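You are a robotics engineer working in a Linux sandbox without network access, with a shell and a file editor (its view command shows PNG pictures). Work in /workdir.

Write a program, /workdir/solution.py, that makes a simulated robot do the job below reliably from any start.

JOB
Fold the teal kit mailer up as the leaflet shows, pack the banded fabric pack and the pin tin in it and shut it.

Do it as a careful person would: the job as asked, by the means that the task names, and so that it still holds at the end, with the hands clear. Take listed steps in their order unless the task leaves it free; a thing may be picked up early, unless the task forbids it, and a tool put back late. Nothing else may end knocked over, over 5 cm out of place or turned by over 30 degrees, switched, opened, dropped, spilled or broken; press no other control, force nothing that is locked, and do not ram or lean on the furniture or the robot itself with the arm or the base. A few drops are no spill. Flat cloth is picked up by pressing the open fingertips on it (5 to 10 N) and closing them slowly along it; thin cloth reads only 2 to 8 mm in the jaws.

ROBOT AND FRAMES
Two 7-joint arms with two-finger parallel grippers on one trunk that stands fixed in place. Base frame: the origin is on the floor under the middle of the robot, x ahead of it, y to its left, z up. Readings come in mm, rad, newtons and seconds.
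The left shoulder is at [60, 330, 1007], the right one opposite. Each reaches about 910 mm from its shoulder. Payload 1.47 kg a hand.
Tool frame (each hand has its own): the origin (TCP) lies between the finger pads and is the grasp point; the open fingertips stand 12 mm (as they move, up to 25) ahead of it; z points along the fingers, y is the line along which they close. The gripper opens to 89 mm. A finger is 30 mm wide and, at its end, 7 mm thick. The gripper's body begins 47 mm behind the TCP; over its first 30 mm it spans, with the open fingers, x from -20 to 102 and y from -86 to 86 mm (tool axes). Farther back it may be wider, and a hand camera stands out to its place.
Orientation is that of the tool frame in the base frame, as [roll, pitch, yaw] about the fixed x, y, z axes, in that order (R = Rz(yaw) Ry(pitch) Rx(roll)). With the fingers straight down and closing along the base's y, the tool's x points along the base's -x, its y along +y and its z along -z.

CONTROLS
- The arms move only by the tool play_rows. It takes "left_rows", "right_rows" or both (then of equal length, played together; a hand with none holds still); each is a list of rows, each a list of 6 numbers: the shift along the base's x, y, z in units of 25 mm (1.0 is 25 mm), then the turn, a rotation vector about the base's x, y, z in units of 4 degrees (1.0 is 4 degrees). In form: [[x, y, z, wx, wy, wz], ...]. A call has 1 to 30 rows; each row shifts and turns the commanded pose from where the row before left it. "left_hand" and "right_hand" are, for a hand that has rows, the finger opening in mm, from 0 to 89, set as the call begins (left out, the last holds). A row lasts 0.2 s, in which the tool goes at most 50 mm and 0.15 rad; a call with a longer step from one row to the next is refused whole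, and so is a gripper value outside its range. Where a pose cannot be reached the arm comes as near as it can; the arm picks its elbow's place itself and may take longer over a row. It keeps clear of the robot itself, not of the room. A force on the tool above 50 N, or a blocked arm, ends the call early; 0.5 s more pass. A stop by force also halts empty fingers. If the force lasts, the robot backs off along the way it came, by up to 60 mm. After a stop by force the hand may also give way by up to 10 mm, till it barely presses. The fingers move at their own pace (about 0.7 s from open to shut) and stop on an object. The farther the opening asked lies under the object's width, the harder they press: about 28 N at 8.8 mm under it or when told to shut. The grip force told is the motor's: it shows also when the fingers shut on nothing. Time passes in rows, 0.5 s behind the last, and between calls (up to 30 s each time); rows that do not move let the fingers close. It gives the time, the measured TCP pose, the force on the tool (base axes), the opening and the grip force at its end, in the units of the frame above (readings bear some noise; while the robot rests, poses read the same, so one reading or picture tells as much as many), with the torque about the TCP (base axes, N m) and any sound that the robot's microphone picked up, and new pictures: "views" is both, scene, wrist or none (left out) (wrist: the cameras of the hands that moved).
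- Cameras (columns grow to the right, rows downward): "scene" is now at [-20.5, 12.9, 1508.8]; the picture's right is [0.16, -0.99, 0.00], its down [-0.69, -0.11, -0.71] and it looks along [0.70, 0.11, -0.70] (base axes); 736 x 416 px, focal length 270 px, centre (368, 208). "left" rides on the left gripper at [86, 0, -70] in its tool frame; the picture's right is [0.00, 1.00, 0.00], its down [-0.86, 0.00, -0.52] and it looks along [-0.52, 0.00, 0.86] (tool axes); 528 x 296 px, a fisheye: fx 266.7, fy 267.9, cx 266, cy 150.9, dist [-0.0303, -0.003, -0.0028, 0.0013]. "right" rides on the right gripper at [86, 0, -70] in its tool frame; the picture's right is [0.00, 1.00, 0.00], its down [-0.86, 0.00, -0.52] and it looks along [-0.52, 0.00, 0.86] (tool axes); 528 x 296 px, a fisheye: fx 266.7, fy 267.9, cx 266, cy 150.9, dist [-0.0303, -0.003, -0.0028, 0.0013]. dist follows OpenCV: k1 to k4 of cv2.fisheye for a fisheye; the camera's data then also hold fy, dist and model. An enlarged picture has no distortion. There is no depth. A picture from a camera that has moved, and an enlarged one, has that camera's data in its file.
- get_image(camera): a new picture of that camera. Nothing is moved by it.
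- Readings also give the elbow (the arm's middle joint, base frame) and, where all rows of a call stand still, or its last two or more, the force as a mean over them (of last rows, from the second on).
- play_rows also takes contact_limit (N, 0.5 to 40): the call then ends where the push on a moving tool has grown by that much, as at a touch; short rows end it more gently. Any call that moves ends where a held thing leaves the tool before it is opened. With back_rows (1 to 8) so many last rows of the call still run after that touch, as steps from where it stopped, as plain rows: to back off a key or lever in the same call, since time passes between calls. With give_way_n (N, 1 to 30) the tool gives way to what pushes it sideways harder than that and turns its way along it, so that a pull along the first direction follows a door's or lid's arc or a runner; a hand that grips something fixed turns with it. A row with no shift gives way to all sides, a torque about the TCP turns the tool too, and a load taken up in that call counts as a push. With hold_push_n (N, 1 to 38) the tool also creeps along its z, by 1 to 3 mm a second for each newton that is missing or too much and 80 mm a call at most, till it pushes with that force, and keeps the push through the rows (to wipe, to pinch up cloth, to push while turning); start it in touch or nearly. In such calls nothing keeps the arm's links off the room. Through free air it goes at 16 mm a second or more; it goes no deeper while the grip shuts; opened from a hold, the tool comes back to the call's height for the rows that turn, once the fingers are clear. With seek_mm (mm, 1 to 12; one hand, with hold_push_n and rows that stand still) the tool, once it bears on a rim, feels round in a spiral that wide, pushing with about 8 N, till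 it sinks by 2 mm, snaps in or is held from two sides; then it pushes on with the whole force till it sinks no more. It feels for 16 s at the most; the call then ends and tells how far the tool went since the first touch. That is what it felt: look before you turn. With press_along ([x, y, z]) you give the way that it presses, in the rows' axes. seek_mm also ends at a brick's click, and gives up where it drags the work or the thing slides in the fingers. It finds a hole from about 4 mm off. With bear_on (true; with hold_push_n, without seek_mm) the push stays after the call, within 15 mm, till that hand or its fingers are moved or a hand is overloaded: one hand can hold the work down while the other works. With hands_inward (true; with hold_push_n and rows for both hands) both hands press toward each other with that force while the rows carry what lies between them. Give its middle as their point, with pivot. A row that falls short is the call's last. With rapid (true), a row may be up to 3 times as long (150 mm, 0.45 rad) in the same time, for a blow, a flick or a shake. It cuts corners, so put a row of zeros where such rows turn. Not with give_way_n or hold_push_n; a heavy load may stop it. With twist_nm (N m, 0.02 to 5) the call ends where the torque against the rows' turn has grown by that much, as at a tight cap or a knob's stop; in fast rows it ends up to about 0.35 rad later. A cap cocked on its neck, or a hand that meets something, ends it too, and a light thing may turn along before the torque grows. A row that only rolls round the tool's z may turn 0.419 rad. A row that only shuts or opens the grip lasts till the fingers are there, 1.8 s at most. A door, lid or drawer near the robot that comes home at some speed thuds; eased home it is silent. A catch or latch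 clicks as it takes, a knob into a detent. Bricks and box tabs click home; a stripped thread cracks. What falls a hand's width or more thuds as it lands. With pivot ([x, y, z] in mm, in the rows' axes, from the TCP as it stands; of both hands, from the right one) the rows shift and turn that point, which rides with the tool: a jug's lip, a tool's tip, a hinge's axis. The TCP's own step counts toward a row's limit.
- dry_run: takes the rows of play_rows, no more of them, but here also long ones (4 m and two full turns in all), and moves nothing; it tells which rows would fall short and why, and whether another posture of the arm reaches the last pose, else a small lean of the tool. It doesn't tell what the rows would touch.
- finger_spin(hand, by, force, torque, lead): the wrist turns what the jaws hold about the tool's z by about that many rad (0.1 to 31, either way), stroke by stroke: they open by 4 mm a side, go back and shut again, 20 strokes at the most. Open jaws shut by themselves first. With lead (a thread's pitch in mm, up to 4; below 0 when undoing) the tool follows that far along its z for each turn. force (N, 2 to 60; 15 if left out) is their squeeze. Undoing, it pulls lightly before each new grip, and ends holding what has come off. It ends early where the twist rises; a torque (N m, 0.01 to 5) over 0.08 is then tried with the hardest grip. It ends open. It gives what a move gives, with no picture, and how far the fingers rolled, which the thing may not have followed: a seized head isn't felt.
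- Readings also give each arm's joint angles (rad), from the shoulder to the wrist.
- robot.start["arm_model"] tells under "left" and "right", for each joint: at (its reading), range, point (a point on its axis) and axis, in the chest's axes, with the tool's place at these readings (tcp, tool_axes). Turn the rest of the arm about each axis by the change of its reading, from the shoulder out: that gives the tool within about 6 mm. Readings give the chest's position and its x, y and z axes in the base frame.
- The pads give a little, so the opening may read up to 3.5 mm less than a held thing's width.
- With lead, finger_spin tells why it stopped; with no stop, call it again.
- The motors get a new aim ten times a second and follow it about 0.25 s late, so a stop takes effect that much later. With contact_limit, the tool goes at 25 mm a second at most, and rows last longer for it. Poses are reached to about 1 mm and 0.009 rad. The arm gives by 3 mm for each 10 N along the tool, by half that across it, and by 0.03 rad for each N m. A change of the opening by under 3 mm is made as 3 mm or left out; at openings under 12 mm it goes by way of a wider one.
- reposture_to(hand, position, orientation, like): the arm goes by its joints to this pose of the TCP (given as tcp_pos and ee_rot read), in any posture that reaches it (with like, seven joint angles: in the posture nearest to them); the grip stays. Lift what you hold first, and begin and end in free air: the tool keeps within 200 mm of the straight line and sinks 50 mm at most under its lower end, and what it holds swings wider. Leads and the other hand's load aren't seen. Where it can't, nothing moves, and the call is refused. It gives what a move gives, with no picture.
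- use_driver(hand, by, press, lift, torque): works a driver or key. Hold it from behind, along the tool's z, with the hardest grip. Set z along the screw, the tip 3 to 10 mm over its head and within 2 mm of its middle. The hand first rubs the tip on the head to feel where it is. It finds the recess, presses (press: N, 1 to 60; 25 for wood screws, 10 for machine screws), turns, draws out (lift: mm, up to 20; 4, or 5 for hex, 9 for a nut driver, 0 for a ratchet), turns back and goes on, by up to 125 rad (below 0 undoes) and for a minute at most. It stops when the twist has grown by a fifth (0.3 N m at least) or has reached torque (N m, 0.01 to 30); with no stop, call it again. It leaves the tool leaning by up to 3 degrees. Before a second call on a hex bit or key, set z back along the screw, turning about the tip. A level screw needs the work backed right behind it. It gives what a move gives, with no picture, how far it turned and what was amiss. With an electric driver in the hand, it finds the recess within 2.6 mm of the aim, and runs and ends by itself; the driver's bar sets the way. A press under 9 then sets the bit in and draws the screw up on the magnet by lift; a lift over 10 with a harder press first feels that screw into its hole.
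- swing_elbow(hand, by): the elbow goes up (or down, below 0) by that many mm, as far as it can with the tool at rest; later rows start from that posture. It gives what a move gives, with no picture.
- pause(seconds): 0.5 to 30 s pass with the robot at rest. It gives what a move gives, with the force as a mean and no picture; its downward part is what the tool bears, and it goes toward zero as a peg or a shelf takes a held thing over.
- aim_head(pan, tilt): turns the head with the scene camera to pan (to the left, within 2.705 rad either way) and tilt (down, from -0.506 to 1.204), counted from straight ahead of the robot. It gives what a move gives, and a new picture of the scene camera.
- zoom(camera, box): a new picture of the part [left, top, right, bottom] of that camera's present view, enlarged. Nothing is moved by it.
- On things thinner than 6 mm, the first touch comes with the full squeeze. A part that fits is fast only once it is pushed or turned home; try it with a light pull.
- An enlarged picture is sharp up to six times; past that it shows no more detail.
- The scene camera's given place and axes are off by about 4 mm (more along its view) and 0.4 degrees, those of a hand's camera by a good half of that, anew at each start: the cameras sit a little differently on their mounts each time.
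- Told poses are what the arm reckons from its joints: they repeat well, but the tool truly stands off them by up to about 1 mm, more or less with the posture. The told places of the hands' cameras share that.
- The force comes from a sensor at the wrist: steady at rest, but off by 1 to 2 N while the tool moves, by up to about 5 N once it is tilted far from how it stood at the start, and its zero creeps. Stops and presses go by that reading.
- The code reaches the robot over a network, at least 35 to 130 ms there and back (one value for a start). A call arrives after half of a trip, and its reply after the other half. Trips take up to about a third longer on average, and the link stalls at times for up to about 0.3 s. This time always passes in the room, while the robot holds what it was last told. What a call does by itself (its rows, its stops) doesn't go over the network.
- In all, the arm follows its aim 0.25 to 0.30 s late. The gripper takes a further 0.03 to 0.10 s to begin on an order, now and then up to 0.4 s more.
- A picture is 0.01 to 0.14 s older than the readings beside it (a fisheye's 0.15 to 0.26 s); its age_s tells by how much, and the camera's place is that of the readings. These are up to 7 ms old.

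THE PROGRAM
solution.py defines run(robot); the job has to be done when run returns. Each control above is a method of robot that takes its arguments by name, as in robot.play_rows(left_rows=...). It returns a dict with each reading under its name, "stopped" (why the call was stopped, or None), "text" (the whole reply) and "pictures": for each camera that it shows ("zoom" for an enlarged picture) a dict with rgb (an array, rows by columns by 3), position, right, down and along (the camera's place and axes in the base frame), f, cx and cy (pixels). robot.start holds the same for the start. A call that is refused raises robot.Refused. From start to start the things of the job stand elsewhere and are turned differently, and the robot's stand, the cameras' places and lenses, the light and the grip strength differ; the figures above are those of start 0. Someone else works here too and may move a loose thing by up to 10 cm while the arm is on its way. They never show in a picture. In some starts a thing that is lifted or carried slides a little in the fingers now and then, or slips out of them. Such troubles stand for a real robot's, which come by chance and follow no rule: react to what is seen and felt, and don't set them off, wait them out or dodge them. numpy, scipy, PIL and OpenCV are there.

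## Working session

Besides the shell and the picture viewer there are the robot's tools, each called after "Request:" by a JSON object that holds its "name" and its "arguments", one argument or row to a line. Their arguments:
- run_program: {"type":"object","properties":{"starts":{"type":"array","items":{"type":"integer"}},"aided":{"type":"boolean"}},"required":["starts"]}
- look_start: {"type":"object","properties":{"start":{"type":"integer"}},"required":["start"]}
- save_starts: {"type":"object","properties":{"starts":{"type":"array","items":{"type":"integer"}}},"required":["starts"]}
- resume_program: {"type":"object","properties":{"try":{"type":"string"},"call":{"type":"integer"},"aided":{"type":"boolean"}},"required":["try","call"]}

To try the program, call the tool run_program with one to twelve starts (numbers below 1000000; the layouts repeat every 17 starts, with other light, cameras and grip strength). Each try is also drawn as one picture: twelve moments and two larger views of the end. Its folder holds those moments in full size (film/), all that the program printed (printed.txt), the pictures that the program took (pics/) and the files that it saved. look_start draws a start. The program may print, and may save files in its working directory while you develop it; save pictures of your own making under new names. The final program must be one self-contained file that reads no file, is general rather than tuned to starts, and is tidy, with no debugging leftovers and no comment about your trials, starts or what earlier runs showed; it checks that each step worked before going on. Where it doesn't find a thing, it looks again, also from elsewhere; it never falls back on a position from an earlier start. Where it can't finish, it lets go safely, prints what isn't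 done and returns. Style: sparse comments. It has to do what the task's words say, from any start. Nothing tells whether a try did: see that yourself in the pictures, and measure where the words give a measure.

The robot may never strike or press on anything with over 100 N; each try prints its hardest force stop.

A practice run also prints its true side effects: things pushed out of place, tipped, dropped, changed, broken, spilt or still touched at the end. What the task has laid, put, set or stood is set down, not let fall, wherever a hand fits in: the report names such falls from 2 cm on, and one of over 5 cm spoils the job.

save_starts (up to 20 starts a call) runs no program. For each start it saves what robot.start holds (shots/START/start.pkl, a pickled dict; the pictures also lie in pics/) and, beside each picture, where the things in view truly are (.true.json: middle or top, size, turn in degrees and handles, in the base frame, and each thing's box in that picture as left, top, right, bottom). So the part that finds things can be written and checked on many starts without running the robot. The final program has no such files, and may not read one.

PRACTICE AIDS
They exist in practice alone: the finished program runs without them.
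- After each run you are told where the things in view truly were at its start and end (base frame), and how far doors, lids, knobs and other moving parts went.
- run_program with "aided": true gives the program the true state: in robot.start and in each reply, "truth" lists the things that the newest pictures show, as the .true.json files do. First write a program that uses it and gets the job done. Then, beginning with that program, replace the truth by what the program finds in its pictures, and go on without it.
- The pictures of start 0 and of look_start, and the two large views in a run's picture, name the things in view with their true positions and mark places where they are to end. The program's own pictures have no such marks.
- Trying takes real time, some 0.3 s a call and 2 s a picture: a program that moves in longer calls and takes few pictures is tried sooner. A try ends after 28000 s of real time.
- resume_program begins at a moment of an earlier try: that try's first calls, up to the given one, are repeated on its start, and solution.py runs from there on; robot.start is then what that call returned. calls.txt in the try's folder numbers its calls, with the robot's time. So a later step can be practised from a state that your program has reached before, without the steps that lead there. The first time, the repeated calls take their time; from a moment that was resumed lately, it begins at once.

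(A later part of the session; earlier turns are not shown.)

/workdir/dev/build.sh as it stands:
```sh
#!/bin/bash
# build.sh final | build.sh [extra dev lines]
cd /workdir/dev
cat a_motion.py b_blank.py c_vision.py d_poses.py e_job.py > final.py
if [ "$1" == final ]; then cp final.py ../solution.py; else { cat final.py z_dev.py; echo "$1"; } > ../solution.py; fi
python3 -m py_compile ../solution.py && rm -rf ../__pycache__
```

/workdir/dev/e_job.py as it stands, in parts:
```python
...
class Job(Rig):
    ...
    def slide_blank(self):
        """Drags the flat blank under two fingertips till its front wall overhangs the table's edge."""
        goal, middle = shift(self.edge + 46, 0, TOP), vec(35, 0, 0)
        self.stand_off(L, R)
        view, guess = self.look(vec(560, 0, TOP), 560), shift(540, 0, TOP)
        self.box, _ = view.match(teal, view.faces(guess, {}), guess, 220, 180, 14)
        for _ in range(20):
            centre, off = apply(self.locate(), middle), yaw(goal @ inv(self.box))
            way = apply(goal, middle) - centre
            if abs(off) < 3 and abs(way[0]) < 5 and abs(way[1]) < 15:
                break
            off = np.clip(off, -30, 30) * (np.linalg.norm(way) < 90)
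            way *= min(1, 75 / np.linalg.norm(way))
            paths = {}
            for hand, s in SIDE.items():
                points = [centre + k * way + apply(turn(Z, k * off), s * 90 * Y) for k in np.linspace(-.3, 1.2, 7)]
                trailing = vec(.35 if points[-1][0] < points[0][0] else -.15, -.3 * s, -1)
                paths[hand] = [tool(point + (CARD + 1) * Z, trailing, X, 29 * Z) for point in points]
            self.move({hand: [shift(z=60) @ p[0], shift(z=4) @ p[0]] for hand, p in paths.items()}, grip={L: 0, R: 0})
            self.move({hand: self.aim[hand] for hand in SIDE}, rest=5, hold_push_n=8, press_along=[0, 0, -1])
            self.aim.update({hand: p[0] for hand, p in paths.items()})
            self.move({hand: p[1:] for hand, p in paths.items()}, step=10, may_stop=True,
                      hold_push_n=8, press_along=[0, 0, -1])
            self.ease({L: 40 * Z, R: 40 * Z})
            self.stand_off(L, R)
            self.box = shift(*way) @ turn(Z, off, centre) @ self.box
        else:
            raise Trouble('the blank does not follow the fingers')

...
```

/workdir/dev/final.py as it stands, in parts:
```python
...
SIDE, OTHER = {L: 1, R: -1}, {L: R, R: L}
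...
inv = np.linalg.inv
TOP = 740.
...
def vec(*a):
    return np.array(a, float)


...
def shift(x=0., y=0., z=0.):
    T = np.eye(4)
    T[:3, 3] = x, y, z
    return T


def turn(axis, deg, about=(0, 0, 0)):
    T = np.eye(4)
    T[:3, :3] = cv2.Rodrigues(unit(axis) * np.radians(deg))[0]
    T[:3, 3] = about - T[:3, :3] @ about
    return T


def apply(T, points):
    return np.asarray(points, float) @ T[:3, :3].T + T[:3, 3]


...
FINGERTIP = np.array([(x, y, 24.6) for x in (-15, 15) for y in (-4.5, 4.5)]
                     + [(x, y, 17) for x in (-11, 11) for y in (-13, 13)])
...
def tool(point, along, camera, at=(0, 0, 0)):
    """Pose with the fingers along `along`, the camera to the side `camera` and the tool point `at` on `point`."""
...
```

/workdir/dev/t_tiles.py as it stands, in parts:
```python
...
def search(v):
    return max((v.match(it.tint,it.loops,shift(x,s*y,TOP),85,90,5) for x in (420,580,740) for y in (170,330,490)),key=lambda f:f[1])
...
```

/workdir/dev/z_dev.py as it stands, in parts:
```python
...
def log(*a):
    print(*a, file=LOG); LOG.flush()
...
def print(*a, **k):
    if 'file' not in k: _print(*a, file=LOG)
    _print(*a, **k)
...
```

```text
truly, at the end (base frame, mm): teal kit mailer middle [490.0, 2.0, 741.0], turned -91.0 degrees; banded fabric pack middle [493.0, 33.0, 752.0], turned -179.0 degrees; teal kit mailer inside top [494.0, 2.0, 743.0], turned -91.0 degrees; pin tin middle [489.0, -34.0, 752.0], turned -1.0 degrees; teal kit mailer left wall top middle [492.0, 87.0, 804.0], turned to 92.3 degrees (shut 90.0, open 0.0); teal kit mailer right wall top middle [488.0, -84.0, 804.0], turned to 92.9 degrees (shut 90.0, open 0.0); teal kit mailer left front ear middle [460.0, 88.0, 772.0], turned to 89.5 degrees (shut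 90.0, open 0.0); teal kit mailer right front ear middle [456.0, -83.0, 772.0], turned to 89.5 degrees (shut 90.0, open 0.0); teal kit mailer left outer wall middle [492.0, 90.0, 773.0], turned to 89.6 degrees (shut 90.0, open 0.0); teal kit mailer right outer wall middle [488.0, -87.0, 773.0], turned to 89.6 degrees (shut 90.0, open 0.0); teal kit mailer left inner wall middle [492.0, 83.0, 773.0], turned to 87.0 degrees (shut 90.0, open 0.0); teal kit mailer right inner wall middle [488.0, -80.0, 773.0], turned to 86.4 degrees (shut 90.0, open 0.0); teal kit mailer left lid wing middle [493.0, 75.0, 780.0], turned to 98.6 degrees (shut 90.0, open 0.0); teal kit mailer right lid wing middle [489.0, -72.0, 780.0], turned to 97.5 degrees (shut 90.0, open 0.0); teal kit mailer left back ear middle [523.0, 86.0, 771.0], turned to 89.5 degrees (shut 90.0, open 0.0); teal kit mailer right back ear middle [519.0, -84.0, 771.0], turned to 89.5 degrees (shut 90.0, open 0.0)
truly, parts that move: teal kit mailer right wall top turns from 90 (shut) to 0 (open) degrees: 0 at the start, -0.6 to 99.6 on the way, 92.9 at the end; teal kit mailer right inner wall turns from 90 (shut) to 0 (open) degrees: 0 at the start, 0 to 109.8 on the way, 86.4 at the end; teal kit mailer right outer wall turns from 90 (shut) to 0 (open) degrees: -0 at the start, -0.1 to 90.4 on the way, 89.6 at the end; teal kit mailer right back ear turns from 90 (shut) to 0 (open) degrees: 0 at the start, -40.4 to 157.2 on the way, 89.5 at the end; teal kit mailer left front ear turns from 90 (shut) to 0 (open) degrees: -0 at the start, -5.5 to 159.9 on the way, 89.5 at the end; teal kit mailer right front ear turns from 90 (shut) to 0 (open) degrees: -0 at the start, -5.5 to 159.4 on the way, 89.5 at the end;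 teal kit mailer front wall turns from 90 (shut) to 0 (open) degrees: 0 at the start, 0 to 137.6 on the way, 89.3 at the end; teal kit mailer right lid wing turns from 90 (shut) to 0 (open) degrees: 0 at the start, 0 to 163.9 on the way, 97.5 at the end
Trouble: stopped in row 8 (left hand): the held thing left the tool; the commanded pose is now the measured one
The mailer is folded, packed and shut.

start 1011: the program ran to its end; ended at 914 s after 439 calls; force stops 0; side effects: none; picture: runs/062_start1011/film.png
truly, at the start (base frame, mm): teal kit mailer middle [511.0, 31.0, 741.0], turned -69.0 degrees; banded fabric pack middle [550.0, 365.0, 749.0], turned -146.0 degrees; teal kit mailer inside top [515.0, 32.0, 743.0], turned -69.0 degrees; pin tin middle [645.0, -233.0, 749.0], turned -73.0 degrees; teal kit mailer left inner wall middle [443.0, 207.0, 741.0], turned to 0.0 degrees (shut 90.0, open 0.0); teal kit mailer left wall top middle [455.0, 175.0, 741.0], turned to 0.0 degrees (shut 90.0, open 0.0); teal kit mailer left outer wall middle [468.0, 143.0, 741.0], turned to -0.0 degrees (shut 90.0, open 0.0); teal kit mailer left back ear middle [552.0, 164.0, 741.0], turned to 0.0 degrees (shut 90.0, open 0.0); teal kit mailer left front ear middle [391.0, 102.0, 741.0], turned to -0.0 degrees (shut 90.0, open 0.0); teal kit mailer left lid wing middle [638.0, 187.0, 741.0], turned to 0.0 degrees (shut 90.0, open 0.0); teal kit mailer back wall middle [593.0, 62.0, 741.0], turned to -0.0 degrees (shut 90.0, open 0.0); teal kit mailer front wall middle [429.0, -1.0, 741.0], turned to 0.0 degrees (shut 90.0, open 0.0); teal kit mailer lid middle [674.0, 93.0, 741.0], turned to -0.0 degrees (shut 90.0, open 0.0); teal kit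 mailer right outer wall middle [554.0, -81.0, 741.0], turned to -0.0 degrees (shut 90.0, open 0.0); teal kit mailer right back ear middle [631.0, -41.0, 741.0], turned to 0.0 degrees (shut 90.0, open 0.0); teal kit mailer right front ear middle [469.0, -103.0, 741.0], turned to -0.0 degrees (shut 90.0, open 0.0)
truly, at the end (base frame, mm): teal kit mailer middle [485.0, 0.0, 741.0], turned -91.0 degrees; banded fabric pack middle [489.0, 32.0, 752.0], turned -179.0 degrees; teal kit mailer inside top [489.0, 0.0, 743.0], turned -91.0 degrees; pin tin middle [483.0, -36.0, 752.0], turned -1.0 degrees; teal kit mailer right wall top middle [484.0, -85.0, 804.0], turned to 93.0 degrees (shut 90.0, open 0.0); teal kit mailer left wall top middle [487.0, 85.0, 804.0], turned to 92.2 degrees (shut 90.0, open 0.0); teal kit mailer left front ear middle [455.0, 86.0, 772.0], turned to 89.5 degrees (shut 90.0, open 0.0); teal kit mailer right front ear middle [452.0, -84.0, 772.0], turned to 89.5 degrees (shut 90.0, open 0.0); teal kit mailer right outer wall middle [484.0, -88.0, 773.0], turned to 89.6 degrees (shut 90.0, open 0.0); teal kit mailer left outer wall middle [487.0, 89.0, 773.0], turned to 89.6 degrees (shut 90.0, open 0.0); teal kit mailer right inner wall middle [484.0, -81.0, 773.0], turned to 86.3 degrees (shut 90.0, open 0.0); teal kit mailer left inner wall middle [487.0, 82.0, 773.0], turned to 87.1 degrees (shut 90.0, open 0.0); teal kit mailer right lid wing middle [484.0, -74.0, 780.0], turned to 96.8 degrees (shut 90.0, open 0.0); teal kit mailer left lid wing middle [487.0, 74.0, 781.0], turned to 98.1 degrees (shut 90.0, open 0.0); teal kit mailer right back ear middle [515.0, -85.0, 771.0], turned to 89.5 degrees (shut 90.0, open 0.0); teal kit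 mailer left back ear middle [518.0, 85.0, 771.0], turned to 89.5 degrees (shut 90.0, open 0.0)
truly, parts that move: teal kit mailer left inner wall turns from 90 (shut) to 0 (open) degrees: 0 at the start, 0 to 106.9 on the way, 87.1 at the end; teal kit mailer left wall top turns from 90 (shut) to 0 (open) degrees: 0 at the start, 0 to 98.5 on the way, 92.2 at the end; teal kit mailer left outer wall turns from 90 (shut) to 0 (open) degrees: -0 at the start, -0 to 90.4 on the way, 89.6 at the end; teal kit mailer left back ear turns from 90 (shut) to 0 (open) degrees: 0 at the start, -40.7 to 158.4 on the way, 89.5 at the end; teal kit mailer left front ear turns from 90 (shut) to 0 (open) degrees: -0 at the start, -6.9 to 159.5 on the way, 89.5 at the end; teal kit mailer left lid wing turns from 90 (shut) to 0 (open) degrees: 0 at the start, -0.2 to 164.9 on the way, 98.1 at the end; teal kit mailer back wall turns from 90 (shut) to 0 (open) degrees: -0 at the start, -0.2 to 150.9 on the way, 91.1 at the end; teal kit mailer front wall turns from 90 (shut) to 0 (open) degrees: 0 at the start, 0 to 138.2 on the way, 89.2 at the end
The mailer is folded, packed and shut.
```

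```bash
cd /workdir/runs; for k in 1002 1006 1008; do echo "--- $k"; grep -v "STATE\|= match" 062_start$k/log.txt | sed 's/!! stops so far: ., the hardest at 50 N//' | grep -B4 -A1 "passed its limit" | cut -c1-185; done; echo; grep -v "STATE\|= match" 062_start1002/log.txt | grep -B7 "Trouble: the fabric" | cut -c1-150;  grep -v "STATE\|= match" 062_start1010/log.txt | grep -B4 -A1 "Trouble" | cut -c1-150
```

```text
--- 1002
#88 t166 fold_front.park l p[400. 360. 980.] F[-0. -0. -0.] w0.0   !! dq [ 1.2  0.2 -0.5 -0.1 -0.7 -0.1  1. ] from [ 340.  470. 1000.]
#89 t168 fold_front.park r p[ 400. -359.  980.] F[ 0. -0.  0.] w0.0 
   > #90 box [445.5   0.8] -1.4 err [ 0.5 -1.2] -0.4 est fro=0 | 
#91 t172 fold_front.hold_down l p[468.  52. 772.] F[-1. -0. -1.] w0.0 
#92 t174 hold_down.press l p[470.  52. 768.] F[-1.  0.  3.] w10.0    | stopped in row 5 (left hand): the force on the tool passed its limit at 50 N (the readings are from after the stop
Trouble: stopped in row 5 (left hand): the force on the tool passed its limit at 50 N (the readings are from after the stop); the commanded pose is now the measured one
#93 t176 leave.grip l p[471.  52. 768.] F[ 1. -0.  2.] w26.3   
--- 1006
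#42 t71 slide_blank.stand_off l p[ 340.  470. 1000.] F[ 0.  0. -0.] w76.0 r p[ 340. -470. 1000.] F[-0.  0. -0.] w65.9 
   > #44 box [576.5  17.2] -49.3 err [-0.5  0.2] -0.3 est  | 
#45 t82 _run_code.slide_blank l p[613.  86. 774.] F[0. 0. 0.] w0.0 r p[ 612. -108.  774.] F[ 0. -0. -0.] w0.0 
#46 t84 _run_code.slide_blank l p[614.  87. 770.] F[-2.  1.  9.] w0.0 r p[ 613. -108.  770.] F[-4. -2.  9.] w0.0 
#47 t86 _run_code.slide_blank l p[565.  92. 771.] F[-0.  2.  2.] w0.0 r p[ 565. -106.  771.] F[ 0. -1.  0.] w0.0    | stopped in row 8 (left hand): the force on the tool passed its limi
#48 t87 slide_blank.ease l p[564.  91. 810.] F[ 0.  0. -0.] w0.0 r p[ 565. -104.  811.] F[-0.  0. -0.] w0.0   
--- 1008
#55 t109 slide_blank.stand_off l p[ 340.  470. 1000.] F[ 0. -0.  0.] w0.0 r p[ 340. -470.  999.] F[ 1.  1. -1.] w0.0 
   > #56 box [483.6 -41.2] 55.3 err [-0.4 -0.2] 0.3 est  | 
#57 t115 _run_code.slide_blank l p[501.  82. 776.] F[ 0. -0. -1.] w0.0 r p[ 516. -112.  774.] F[ 0.  1. -1.] w0.0 
#58 t117 _run_code.slide_blank l p[501.  81. 768.] F[-4.  3. 10.] w0.0 r p[ 516. -112.  769.] F[-3. -1.  7.] w0.0 
#59 t118 _run_code.slide_blank l p[526.  87. 769.] F[ 1. -0.  1.] w0.0 r p[ 477. -105.  770.] F[1. 0. 0.] w0.0    | stopped in row 7 (left hand): the force on the tool passed its limit 
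#60 t120 slide_blank.ease l p[526.  86. 810.] F[ 1.  0. -1.] w0.0 r p[ 477. -105.  810.] F[ 1.  1. -1.] w0.0   
#61 t123 slide_blank.stand_off l p[339. 471. 999.] F[ 0.  0. -1.] w0.0 r p[ 340. -470.  999.] F[ 1.  1. -1.] w0.0   
   > #62 box [480.7 -31.3] 46.7 err [-0.3 -0.3] -0.3 est  | 
#63 t128 _run_code.slide_blank l p[503.  90. 775.] F[ 0. -0. -1.] w0.0 r p[ 518. -103.  775.] F[ 0.  1. -1.] w0.0   
#64 t130 _run_code.slide_blank l p[503.  90. 769.] F[-4.  3.  9.] w0.0 r p[ 518. -104.  769.] F[-1. -0.  6.] w0.0   
#65 t132 _run_code.slide_blank l p[530.  85. 769.] F[1. 0. 1.] w0.0 r p[471. -99. 770.] F[1. 1. 1.] w0.0    | stopped in row 8 (left hand): the force on the tool passed its limit at 50 
#66 t134 slide_blank.ease l p[530.  85. 809.] F[ 0.  0. -1.] w0.0 r p[ 471. -100.  810.] F[ 1.  1. -1.] w0.0   

   > #13 fabric pack [568.6 300.9] 21.5 err [-0.4 -0.1] 0.5
   > #13 fabric pack [568.6 300.9] 21.5 err [-0.4 -0.1] 0.5
#14 t25 set_aside.pick l p[565. 300. 878.] F[-0.  0.  0.] w80.3 
   > #15 fabric pack [569.1 300.4] 21.5 err [ 0.1 -0.6] 0.5
#16 t26 set_aside.pick l p[565. 300. 792.] F[-0. -0.  0.] w80.3 
#17 t28 set_aside.pick l p[565. 300. 768.] F[-1. -0. -0.] w80.3 
#18 t29 pick.grip l p[565. 300. 768.] F[-0. -0. -0.] w45.1 
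Trouble: the fabric pack is not in the fingers
#16 t27 set_aside.pick l p[544. 390. 792.] F[ 0. -0. -0.] w80.4 
#17 t29 set_aside.pick l p[544. 390. 769.] F[ 0. -0. -0.] w80.4 
#18 t30 pick.grip l p[544. 390. 768.] F[0. 0. 0.] w52.0 
#19 t33 _run_code.set_aside l p[475. 466. 783.] F[-1. -0.  2.] w44.8   !! stopped in row 8 (left hand): the held thing left the tool; the commanded po
Trouble: stopped in row 8 (left hand): the held thing left the tool; the commanded pose is now the measured one
#20 t34 leave.grip l p[476. 466. 783.] F[0. 0. 0.] w60.4 
```

```bash
cd /workdir/dev; cat > /tmp/a.py <<'E'
import sys; sys.path.insert(0,'/workdir/dev')
from ld import *
import re
for f in sorted(glob.glob('/workdir/runs/06[12]*/log.txt')):
    ls=open(f).read().split('\n')
    for i,l in enumerate(ls):
        if 'passed its limit' in l and 'slide_blank' in l:
            hand=L if '(left hand)' in l else R; s=SIDE[hand]
            get=lambda l: np.array(re.search(hand[0]+r' p\[(.*?)\]',l)[1].split(),float)
            p,p0=get(l),get(ls[i-1])
            def box(k):
                m=re.search(r'box \[(.*?)\] (\S+)',k); return shift(*np.array(m[1].split(),float),TOP)@turn(Z,float(m[2]))
            B=box([k for k in ls[i:] if '> #' in k][0]); B0=box([k for k in ls[:i] if '> #' in k and 'box' in k][-1])
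            al=vec(.35 if p[0]<p0[0] else -.15,-.3*s,-1)
            out=[]
            for b,q in ((B0,p0),(B,p)):
                c=apply(inv(b)@tool(q,al,X),FINGERTIP[:4]); out.append(c[np.argsort(c[:,2])[0]])
            print(f.split('/')[-2],l.split()[0],hand,out)
E
python3 /tmp/a.py
```

```text
061_start134 #47 right [array([-55.4, -53.6,   1.8]), array([-56.6, -49.9,   2.8])]
062_start1006 #47 left [array([-29.8,  66.6,   1.8]), array([-37.6,  58.6,   2.8])]
062_start1008 #59 left [array([114.1,  44.1,   1.3]), array([122.5,  37.6,   2.3])]
062_start1008 #65 left [array([109. ,  56.4,   2.3]), array([117.6,  49.1,   2.3])]
```

```bash
cd /workdir/dev; cp e_job.py old/e_job_062.py; sed -i 's/for hand, p in paths.items()}, step=10, may_stop=True,/for hand, p in paths.items()}, step=6, may_stop=True,/' e_job.py; diff e_job.py old/e_job_062.py; ./build.sh ""; for d in ../runs/062_*; do echo -n "${d#*start}:$(grep -c slide_blank.ease $d/log.txt) "; done
```

```text
149c149
<             self.move({hand: p[1:] for hand, p in paths.items()}, step=6, may_stop=True,
---
>             self.move({hand: p[1:] for hand, p in paths.items()}, step=10, may_stop=True,
1000:11 1001:6 1002:4 1003:3 1004:3 1005:3 1006:7 1007:8 1008:6 1009:6 1010:2 1011:2 
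```

Request:
{"name": "run_program", "arguments": {
  "starts": [1012,1013,1014,1015,1016,1017,1018,1023,1024,1025,1026,1027],
  "aided": true
}}

```text
start 1012: the program ran to its end; ended at 919 s after 445 calls; force stops 0; side effects: none; picture: runs/063_start1012/film.png
truly, at the start (base frame, mm): teal kit mailer middle [590.0, 31.0, 741.0], turned -95.0 degrees; banded fabric pack middle [557.0, 332.0, 749.0], turned 37.0 degrees; teal kit mailer inside top [594.0, 30.0, 743.0], turned -95.0 degrees; pin tin middle [605.0, -333.0, 749.0], turned -110.0 degrees; teal kit mailer left front ear middle [514.0, 148.0, 741.0], turned to -0.0 degrees (shut 90.0, open 0.0); teal kit mailer right front ear middle [494.0, -71.0, 741.0], turned to -0.0 degrees (shut 90.0, open 0.0); teal kit mailer right inner wall middle [573.0, -158.0, 741.0], turned to 0.0 degrees (shut 90.0, open 0.0); teal kit mailer front wall middle [503.0, 39.0, 741.0], turned to 0.0 degrees (shut 90.0, open 0.0); teal kit mailer right wall top middle [576.0, -123.0, 741.0], turned to 0.0 degrees (shut 90.0, open 0.0); teal kit mailer right outer wall middle [579.0, -89.0, 741.0], turned to -0.0 degrees (shut 90.0, open 0.0); teal kit mailer left outer wall middle [601.0, 150.0, 741.0], turned to -0.0 degrees (shut 90.0, open 0.0); teal kit mailer left wall top middle [604.0, 185.0, 741.0], turned to 0.0 degrees (shut 90.0, open 0.0); teal kit mailer left inner wall middle [608.0, 219.0, 741.0], turned to 0.0 degrees (shut 90.0, open 0.0); teal kit mailer right back ear middle [667.0, -87.0, 741.0], turned to 0.0 degrees (shut 90.0, open 0.0); teal kit mailer left back ear middle [687.0, 132.0, 741.0], turned to 0.0 degrees (shut 90.0, open 0.0); teal kit mailer back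 wall middle [678.0, 23.0, 741.0], turned to -0.0 degrees (shut 90.0, open 0.0)
truly, at the end (base frame, mm): teal kit mailer middle [489.0, 1.0, 741.0], turned -91.0 degrees; banded fabric pack middle [493.0, 32.0, 752.0], turned 1.0 degrees; teal kit mailer inside top [493.0, 1.0, 743.0], turned -91.0 degrees; pin tin middle [491.0, -35.0, 752.0], turned -1.0 degrees; teal kit mailer left wall top middle [491.0, 86.0, 804.0], turned to 92.6 degrees (shut 90.0, open 0.0); teal kit mailer right wall top middle [487.0, -84.0, 804.0], turned to 92.9 degrees (shut 90.0, open 0.0); teal kit mailer left front ear middle [459.0, 87.0, 772.0], turned to 89.5 degrees (shut 90.0, open 0.0); teal kit mailer right front ear middle [455.0, -83.0, 772.0], turned to 89.5 degrees (shut 90.0, open 0.0); teal kit mailer left outer wall middle [491.0, 90.0, 773.0], turned to 89.6 degrees (shut 90.0, open 0.0); teal kit mailer right outer wall middle [487.0, -87.0, 773.0], turned to 89.6 degrees (shut 90.0, open 0.0); teal kit mailer left inner wall middle [491.0, 83.0, 773.0], turned to 86.7 degrees (shut 90.0, open 0.0); teal kit mailer right inner wall middle [487.0, -80.0, 773.0], turned to 86.4 degrees (shut 90.0, open 0.0); teal kit mailer left lid wing middle [492.0, 75.0, 780.0], turned to 98.0 degrees (shut 90.0, open 0.0); teal kit mailer right lid wing middle [488.0, -73.0, 779.0], turned to 97.1 degrees (shut 90.0, open 0.0); teal kit mailer right back ear middle [518.0, -85.0, 771.0], turned to 89.5 degrees (shut 90.0, open 0.0); teal kit mailer left back ear middle [522.0, 86.0, 771.0], turned to 89.5 degrees (shut 90.0, open 0.0)
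truly, parts that move: teal kit mailer left front ear turns from 90 (shut) to 0 (open) degrees: -0 at the start, -5.5 to 159.8 on the way, 89.5 at the end; teal kit mailer right front ear turns from 90 (shut) to 0 (open) degrees: -0 at the start, -5.5 to 160.7 on the way, 89.5 at the end; teal kit mailer right inner wall turns from 90 (shut) to 0 (open) degrees: 0 at the start, 0 to 110.2 on the way, 86.4 at the end; teal kit mailer front wall turns from 90 (shut) to 0 (open) degrees: 0 at the start, 0 to 137.5 on the way, 89.2 at the end; teal kit mailer right wall top turns from 90 (shut) to 0 (open) degrees: 0 at the start, -0.6 to 99.5 on the way, 92.9 at the end; teal kit mailer right outer wall turns from 90 (shut) to 0 (open) degrees: -0 at the start, -0.4 to 90.5 on the way, 89.6 at the end; teal kit mailer left outer wall turns from 90 (shut) to 0 (open) degrees: -0 at the start, -0.1 to 90.4 on the way, 89.6 at the end; teal kit mailer left wall top turns from 90 (shut) to 0 (open) degrees: 0 at the start, 0 to 99.3 on the way, 92.6 at the end
The mailer is folded, packed and shut.

start 1013: the program ran to its end; ended at 988 s after 457 calls; force stops 0; side effects: none; picture: runs/063_start1013/film.png
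truly, at the start (base frame, mm): teal kit mailer middle [603.0, -150.0, 741.0], turned -119.0 degrees; banded fabric pack middle [601.0, 136.0, 749.0], turned -69.0 degrees; teal kit mailer inside top [607.0, -152.0, 743.0], turned -119.0 degrees; pin tin middle [614.0, -425.0, 749.0], turned -80.0 degrees; teal kit mailer right inner wall middle [510.0, -315.0, 741.0], turned to 0.0 degrees (shut 90.0, open 0.0); teal kit mailer right wall top middle [527.0, -285.0, 741.0], turned to 0.0 degrees (shut 90.0, open 0.0); teal kit mailer left front ear middle [582.0, -12.0, 741.0], turned to -0.0 degrees (shut 90.0, open 0.0); teal kit mailer right outer wall middle [544.0, -255.0, 741.0], turned to -0.0 degrees (shut 90.0, open 0.0); teal kit mailer right front ear middle [474.0, -203.0, 741.0], turned to -0.0 degrees (shut 90.0, open 0.0); teal kit mailer right back ear middle [625.0, -289.0, 741.0], turned to 0.0 degrees (shut 90.0, open 0.0); teal kit mailer front wall middle [527.0, -107.0, 741.0], turned to 0.0 degrees (shut 90.0, open 0.0); teal kit mailer left outer wall middle [662.0, -46.0, 741.0], turned to -0.0 degrees (shut 90.0, open 0.0); teal kit mailer left wall top middle [680.0, -15.0, 741.0], turned to 0.0 degrees (shut 90.0, open 0.0); teal kit mailer right lid wing middle [706.0, -324.0, 741.0], turned to 0.0 degrees (shut 90.0, open 0.0); teal kit mailer left inner wall middle [696.0, 14.0, 741.0], turned to 0.0 degrees (shut 90.0, open 0.0); teal kit mailer back wall middle [680.0, -194.0, 741.0], turned to -0.0 degrees (shut 90.0, open 0.0)
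truly, at the end (base frame, mm): teal kit mailer middle [488.0, 2.0, 741.0], turned -91.0 degrees; banded fabric pack middle [492.0, 32.0, 752.0], turned 180.0 degrees; teal kit mailer inside top [492.0, 2.0, 743.0], turned -91.0 degrees; pin tin middle [490.0, -34.0, 752.0], turned -1.0 degrees; teal kit mailer left wall top middle [490.0, 88.0, 804.0], turned to 92.3 degrees (shut 90.0, open 0.0); teal kit mailer right wall top middle [486.0, -83.0, 804.0], turned to 92.9 degrees (shut 90.0, open 0.0); teal kit mailer left front ear middle [458.0, 88.0, 772.0], turned to 89.5 degrees (shut 90.0, open 0.0); teal kit mailer left outer wall middle [490.0, 91.0, 773.0], turned to 89.6 degrees (shut 90.0, open 0.0); teal kit mailer right front ear middle [455.0, -82.0, 772.0], turned to 89.5 degrees (shut 90.0, open 0.0); teal kit mailer right outer wall middle [486.0, -86.0, 773.0], turned to 89.6 degrees (shut 90.0, open 0.0); teal kit mailer left inner wall middle [490.0, 84.0, 773.0], turned to 87.0 degrees (shut 90.0, open 0.0); teal kit mailer left lid wing middle [490.0, 76.0, 780.0], turned to 98.4 degrees (shut 90.0, open 0.0); teal kit mailer right inner wall middle [487.0, -79.0, 773.0], turned to 86.4 degrees (shut 90.0, open 0.0); teal kit mailer right lid wing middle [487.0, -72.0, 780.0], turned to 97.4 degrees (shut 90.0, open 0.0); teal kit mailer left back ear middle [521.0, 87.0, 771.0], turned to 89.5 degrees (shut 90.0, open 0.0); teal kit mailer right back ear middle [517.0, -83.0, 771.0], turned to 89.5 degrees (shut 90.0, open 0.0)
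truly, parts that move: teal kit mailer right inner wall turns from 90 (shut) to 0 (open) degrees: 0 at the start, 0 to 110.1 on the way, 86.4 at the end; teal kit mailer right wall top turns from 90 (shut) to 0 (open) degrees: 0 at the start, -0.6 to 99.5 on the way, 92.9 at the end; teal kit mailer left front ear turns from 90 (shut) to 0 (open) degrees: -0 at the start, -5.6 to 160.4 on the way, 89.5 at the end; teal kit mailer right outer wall turns from 90 (shut) to 0 (open) degrees: -0 at the start, -0.1 to 90.5 on the way, 89.6 at the end; teal kit mailer right front ear turns from 90 (shut) to 0 (open) degrees: -0 at the start, -5.6 to 161.3 on the way, 89.5 at the end; teal kit mailer right back ear turns from 90 (shut) to 0 (open) degrees: 0 at the start, -39.4 to 157.7 on the way, 89.5 at the end; teal kit mailer front wall turns from 90 (shut) to 0 (open) degrees: 0 at the start, -0.1 to 137.6 on the way, 89.3 at the end; teal kit mailer left outer wall turns from 90 (shut) to 0 (open) degrees: -0 at the start, -0.1 to 90.4 on the way, 89.6 at the end
The mailer is folded, packed and shut.

start 1014: the program ran to its end; ended at 971 s after 464 calls; force stops 0; side effects: none; picture: runs/063_start1014/film.png
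truly, at the start (base frame, mm): teal kit mailer middle [554.0, -34.0, 741.0], turned -62.0 degrees; banded fabric pack middle [580.0, 302.0, 749.0], turned 102.0 degrees; teal kit mailer inside top [557.0, -32.0, 743.0], turned -62.0 degrees; pin tin middle [607.0, -306.0, 749.0], turned -82.0 degrees; teal kit mailer left inner wall middle [466.0, 133.0, 741.0], turned to 0.0 degrees (shut 90.0, open 0.0); teal kit mailer right front ear middle [528.0, -172.0, 741.0], turned to -0.0 degrees (shut 90.0, open 0.0); teal kit mailer left wall top middle [482.0, 103.0, 741.0], turned to 0.0 degrees (shut 90.0, open 0.0); teal kit mailer left outer wall middle [498.0, 72.0, 741.0], turned to -0.0 degrees (shut 90.0, open 0.0); teal kit mailer left back ear middle [579.0, 103.0, 741.0], turned to 0.0 degrees (shut 90.0, open 0.0); teal kit mailer front wall middle [476.0, -75.0, 741.0], turned to 0.0 degrees (shut 90.0, open 0.0); teal kit mailer right wall top middle [626.0, -171.0, 741.0], turned to 0.0 degrees (shut 90.0, open 0.0); teal kit mailer right inner wall middle [642.0, -202.0, 741.0], turned to 0.0 degrees (shut 90.0, open 0.0); teal kit mailer left lid wing middle [662.0, 136.0, 741.0], turned to 0.0 degrees (shut 90.0, open 0.0); teal kit mailer right outer wall middle [609.0, -140.0, 741.0], turned to -0.0 degrees (shut 90.0, open 0.0); teal kit mailer left front ear middle [426.0, 23.0, 741.0], turned to -0.0 degrees (shut 90.0, open 0.0); teal kit mailer back wall middle [632.0, 7.0, 741.0], turned to -0.0 degrees (shut 90.0, open 0.0)
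truly, at the end (base frame, mm): teal kit mailer middle [490.0, 0.0, 741.0], turned -90.0 degrees; banded fabric pack middle [494.0, 31.0, 752.0], turned 1.0 degrees; teal kit mailer inside top [494.0, 0.0, 743.0], turned -90.0 degrees; pin tin middle [491.0, -35.0, 752.0], turned 1.0 degrees; teal kit mailer left wall top middle [489.0, 86.0, 804.0], turned to 92.3 degrees (shut 90.0, open 0.0); teal kit mailer right wall top middle [490.0, -85.0, 804.0], turned to 92.9 degrees (shut 90.0, open 0.0); teal kit mailer left front ear middle [458.0, 85.0, 772.0], turned to 89.5 degrees (shut 90.0, open 0.0); teal kit mailer right front ear middle [458.0, -85.0, 772.0], turned to 89.5 degrees (shut 90.0, open 0.0); teal kit mailer left outer wall middle [489.0, 89.0, 773.0], turned to 89.6 degrees (shut 90.0, open 0.0); teal kit mailer right outer wall middle [490.0, -88.0, 773.0], turned to 89.6 degrees (shut 90.0, open 0.0); teal kit mailer left inner wall middle [489.0, 82.0, 773.0], turned to 87.1 degrees (shut 90.0, open 0.0); teal kit mailer right inner wall middle [490.0, -81.0, 773.0], turned to 86.5 degrees (shut 90.0, open 0.0); teal kit mailer left lid wing middle [490.0, 74.0, 781.0], turned to 98.6 degrees (shut 90.0, open 0.0); teal kit mailer right lid wing middle [490.0, -73.0, 781.0], turned to 97.6 degrees (shut 90.0, open 0.0); teal kit mailer left back ear middle [520.0, 86.0, 771.0], turned to 89.5 degrees (shut 90.0, open 0.0); teal kit mailer right back ear middle [521.0, -85.0, 771.0], turned to 89.5 degrees (shut 90.0, open 0.0)
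truly, parts that move: teal kit mailer left inner wall turns from 90 (shut) to 0 (open) degrees: 0 at the start, 0 to 109.5 on the way, 87.1 at the end; teal kit mailer right front ear turns from 90 (shut) to 0 (open) degrees: -0 at the start, -4.2 to 160.8 on the way, 89.5 at the end; teal kit mailer left wall top turns from 90 (shut) to 0 (open) degrees: 0 at the start, 0 to 99.1 on the way, 92.3 at the end; teal kit mailer left outer wall turns from 90 (shut) to 0 (open) degrees: -0 at the start, -0.1 to 90.5 on the way, 89.6 at the end; teal kit mailer left back ear turns from 90 (shut) to 0 (open) degrees: 0 at the start, -40.9 to 159.9 on the way, 89.5 at the end; teal kit mailer front wall turns from 90 (shut) to 0 (open) degrees: 0 at the start, 0 to 136.8 on the way, 89.3 at the end; teal kit mailer right wall top turns from 90 (shut) to 0 (open) degrees: 0 at the start, -0.6 to 99.6 on the way, 92.9 at the end; teal kit mailer right inner wall turns from 90 (shut) to 0 (open) degrees: 0 at the start, 0 to 108.1 on the way, 86.5 at the end
Trouble: the fabric pack is not in the fingers
The mailer is folded, packed and shut.

start 1015: the program ran to its end; ended at 956 s after 445 calls; force stops 0; side effects: none; picture: runs/063_start1015/film.png
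truly, at the start (base frame, mm): teal kit mailer middle [556.0, -22.0, 741.0], turned -105.0 degrees; banded fabric pack middle [550.0, 281.0, 749.0], turned 45.0 degrees; teal kit mailer inside top [560.0, -23.0, 743.0], turned -105.0 degrees; pin tin middle [628.0, -281.0, 749.0], turned -117.0 degrees; teal kit mailer left front ear middle [501.0, 107.0, 741.0], turned to -0.0 degrees (shut 90.0, open 0.0); teal kit mailer front wall middle [472.0, 1.0, 741.0], turned to 0.0 degrees (shut 90.0, open 0.0); teal kit mailer left outer wall middle [587.0, 94.0, 741.0], turned to -0.0 degrees (shut 90.0, open 0.0); teal kit mailer left wall top middle [597.0, 128.0, 741.0], turned to 0.0 degrees (shut 90.0, open 0.0); teal kit mailer left inner wall middle [606.0, 161.0, 741.0], turned to 0.0 degrees (shut 90.0, open 0.0); teal kit mailer right inner wall middle [507.0, -205.0, 741.0], turned to 0.0 degrees (shut 90.0, open 0.0); teal kit mailer left back ear middle [668.0, 62.0, 741.0], turned to 0.0 degrees (shut 90.0, open 0.0); teal kit mailer right front ear middle [444.0, -106.0, 741.0], turned to -0.0 degrees (shut 90.0, open 0.0); teal kit mailer right wall top middle [516.0, -171.0, 741.0], turned to 0.0 degrees (shut 90.0, open 0.0); teal kit mailer right outer wall middle [525.0, -138.0, 741.0], turned to -0.0 degrees (shut 90.0, open 0.0); teal kit mailer back wall middle [641.0, -45.0, 741.0], turned to -0.0 degrees (shut 90.0, open 0.0); teal kit mailer right back ear middle [611.0, -151.0, 741.0], turned to 0.0 degrees (shut 90.0, open 0.0)
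truly, at the end (base frame, mm): teal kit mailer middle [488.0, 0.0, 741.0], turned -90.0 degrees; banded fabric pack middle [492.0, 30.0, 752.0], turned 0.0 degrees; teal kit mailer inside top [492.0, 0.0, 743.0], turned -90.0 degrees; pin tin middle [489.0, -37.0, 752.0], turned 0.0 degrees; teal kit mailer right wall top middle [488.0, -85.0, 804.0], turned to 93.1 degrees (shut 90.0, open 0.0); teal kit mailer left wall top middle [489.0, 85.0, 804.0], turned to 92.4 degrees (shut 90.0, open 0.0); teal kit mailer right front ear middle [456.0, -85.0, 772.0], turned to 89.5 degrees (shut 90.0, open 0.0); teal kit mailer left front ear middle [457.0, 85.0, 772.0], turned to 89.5 degrees (shut 90.0, open 0.0); teal kit mailer right outer wall middle [488.0, -89.0, 773.0], turned to 89.6 degrees (shut 90.0, open 0.0); teal kit mailer left outer wall middle [489.0, 88.0, 773.0], turned to 89.6 degrees (shut 90.0, open 0.0); teal kit mailer right inner wall middle [488.0, -82.0, 773.0], turned to 86.3 degrees (shut 90.0, open 0.0); teal kit mailer left inner wall middle [489.0, 81.0, 773.0], turned to 87.0 degrees (shut 90.0, open 0.0); teal kit mailer right lid wing middle [488.0, -74.0, 780.0], turned to 97.7 degrees (shut 90.0, open 0.0); teal kit mailer left lid wing middle [489.0, 73.0, 780.0], turned to 98.5 degrees (shut 90.0, open 0.0); teal kit mailer right back ear middle [519.0, -86.0, 771.0], turned to 89.5 degrees (shut 90.0, open 0.0); teal kit mailer left back ear middle [520.0, 85.0, 771.0], turned to 89.5 degrees (shut 90.0, open 0.0)
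truly, parts that move: teal kit mailer left front ear turns from 90 (shut) to 0 (open) degrees: -0 at the start, -5.8 to 160.5 on the way, 89.5 at the end; teal kit mailer front wall turns from 90 (shut) to 0 (open) degrees: 0 at the start, 0 to 137.7 on the way, 89.3 at the end; teal kit mailer left outer wall turns from 90 (shut) to 0 (open) degrees: -0 at the start, -0 to 90.4 on the way, 89.6 at the end; teal kit mailer left wall top turns from 90 (shut) to 0 (open) degrees: 0 at the start, 0 to 99.2 on the way, 92.4 at the end; teal kit mailer left inner wall turns from 90 (shut) to 0 (open) degrees: 0 at the start, 0 to 109.9 on the way, 87 at the end; teal kit mailer right inner wall turns from 90 (shut) to 0 (open) degrees: 0 at the start, 0 to 108.5 on the way, 86.3 at the end; teal kit mailer left back ear turns from 90 (shut) to 0 (open) degrees: 0 at the start, -41.7 to 158 on the way, 89.5 at the end; teal kit mailer right front ear turns from 90 (shut) to 0 (open) degrees: -0 at the start, -5.8 to 160.2 on the way, 89.5 at the end
The mailer is folded, packed and shut.

start 1016: the program ran to its end; ended at 1011 s after 469 calls; force stops 0; side effects: none; picture: runs/063_start1016/film.png
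truly, at the start (base frame, mm): teal kit mailer middle [611.0, 0.0, 741.0], turned -20.0 degrees; banded fabric pack middle [554.0, 413.0, 749.0], turned 41.0 degrees; teal kit mailer inside top [613.0, 4.0, 743.0], turned -20.0 degrees; pin tin middle [644.0, -219.0, 749.0], turned -93.0 degrees; teal kit mailer left lid wing middle [578.0, 199.0, 741.0], turned to 0.0 degrees (shut 90.0, open 0.0); teal kit mailer left back ear middle [538.0, 120.0, 741.0], turned to 0.0 degrees (shut 90.0, open 0.0); teal kit mailer left inner wall middle [434.0, 66.0, 741.0], turned to 0.0 degrees (shut 90.0, open 0.0); teal kit mailer left wall top middle [466.0, 54.0, 741.0], turned to 0.0 degrees (shut 90.0, open 0.0); teal kit mailer left front ear middle [478.0, -43.0, 741.0], turned to -0.0 degrees (shut 90.0, open 0.0); teal kit mailer left outer wall middle [499.0, 42.0, 741.0], turned to -0.0 degrees (shut 90.0, open 0.0); teal kit mailer lid middle [672.0, 164.0, 741.0], turned to -0.0 degrees (shut 90.0, open 0.0); teal kit mailer tuck flap middle [700.0, 242.0, 741.0], turned to -0.0 degrees (shut 90.0, open 0.0); teal kit mailer front wall middle [581.0, -82.0, 741.0], turned to 0.0 degrees (shut 90.0, open 0.0); teal kit mailer back wall middle [642.0, 83.0, 741.0], turned to -0.0 degrees (shut 90.0, open 0.0); teal kit mailer right front ear middle [685.0, -119.0, 741.0], turned to -0.0 degrees (shut 90.0, open 0.0); teal kit mailer right lid wing middle [766.0, 130.0, 741.0], turned to 0.0 degrees (shut 90.0, open 0.0)
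truly, at the end (base frame, mm): teal kit mailer middle [487.0, 1.0, 741.0], turned -92.0 degrees; banded fabric pack middle [491.0, 32.0, 752.0], turned 0.0 degrees; teal kit mailer inside top [491.0, 1.0, 743.0], turned -92.0 degrees; pin tin middle [486.0, -35.0, 752.0], turned -2.0 degrees; teal kit mailer left wall top middle [491.0, 87.0, 804.0], turned to 92.4 degrees (shut 90.0, open 0.0); teal kit mailer right wall top middle [484.0, -84.0, 804.0], turned to 93.4 degrees (shut 90.0, open 0.0); teal kit mailer left front ear middle [459.0, 88.0, 772.0], turned to 89.5 degrees (shut 90.0, open 0.0); teal kit mailer right front ear middle [452.0, -82.0, 772.0], turned to 89.5 degrees (shut 90.0, open 0.0); teal kit mailer left outer wall middle [491.0, 90.0, 773.0], turned to 89.6 degrees (shut 90.0, open 0.0); teal kit mailer right outer wall middle [484.0, -87.0, 773.0], turned to 89.6 degrees (shut 90.0, open 0.0); teal kit mailer left inner wall middle [491.0, 83.0, 773.0], turned to 86.9 degrees (shut 90.0, open 0.0); teal kit mailer right inner wall middle [484.0, -80.0, 773.0], turned to 86.0 degrees (shut 90.0, open 0.0); teal kit mailer left lid wing middle [491.0, 75.0, 780.0], turned to 98.5 degrees (shut 90.0, open 0.0); teal kit mailer right lid wing middle [485.0, -72.0, 780.0], turned to 98.4 degrees (shut 90.0, open 0.0); teal kit mailer left back ear middle [522.0, 85.0, 771.0], turned to 89.5 degrees (shut 90.0, open 0.0); teal kit mailer lid middle [488.0, 1.0, 803.0], turned to 90.2 degrees (shut 90.0, open 0.0)
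truly, parts that move: teal kit mailer left lid wing turns from 90 (shut) to 0 (open) degrees: 0 at the start, 0 to 165.6 on the way, 98.5 at the end; teal kit mailer left back ear turns from 90 (shut) to 0 (open) degrees: 0 at the start, -41.6 to 158 on the way, 89.5 at the end; teal kit mailer left inner wall turns from 90 (shut) to 0 (open) degrees: 0 at the start, 0 to 106.3 on the way, 86.9 at the end; teal kit mailer left wall top turns from 90 (shut) to 0 (open) degrees: 0 at the start, 0 to 99.2 on the way, 92.4 at the end; teal kit mailer left front ear turns from 90 (shut) to 0 (open) degrees: -0 at the start, -5.9 to 160.9 on the way, 89.5 at the end; teal kit mailer left outer wall turns from 90 (shut) to 0 (open) degrees: -0 at the start, -0 to 90.4 on the way, 89.6 at the end; teal kit mailer lid turns from 90 (shut) to 0 (open) degrees: -0 at the start, -1.6 to 90.2 on the way, 90.2 at the end; teal kit mailer tuck flap turns from 90 (shut) to 0 (open) degrees: -0 at the start, -0.6 to 109.7 on the way, 89.4 at the end
The mailer is folded, packed and shut.

start 1017: the program ran to its end; ended at 1083 s after 487 calls; force stops 0; side effects: none; picture: runs/063_start1017/film.png
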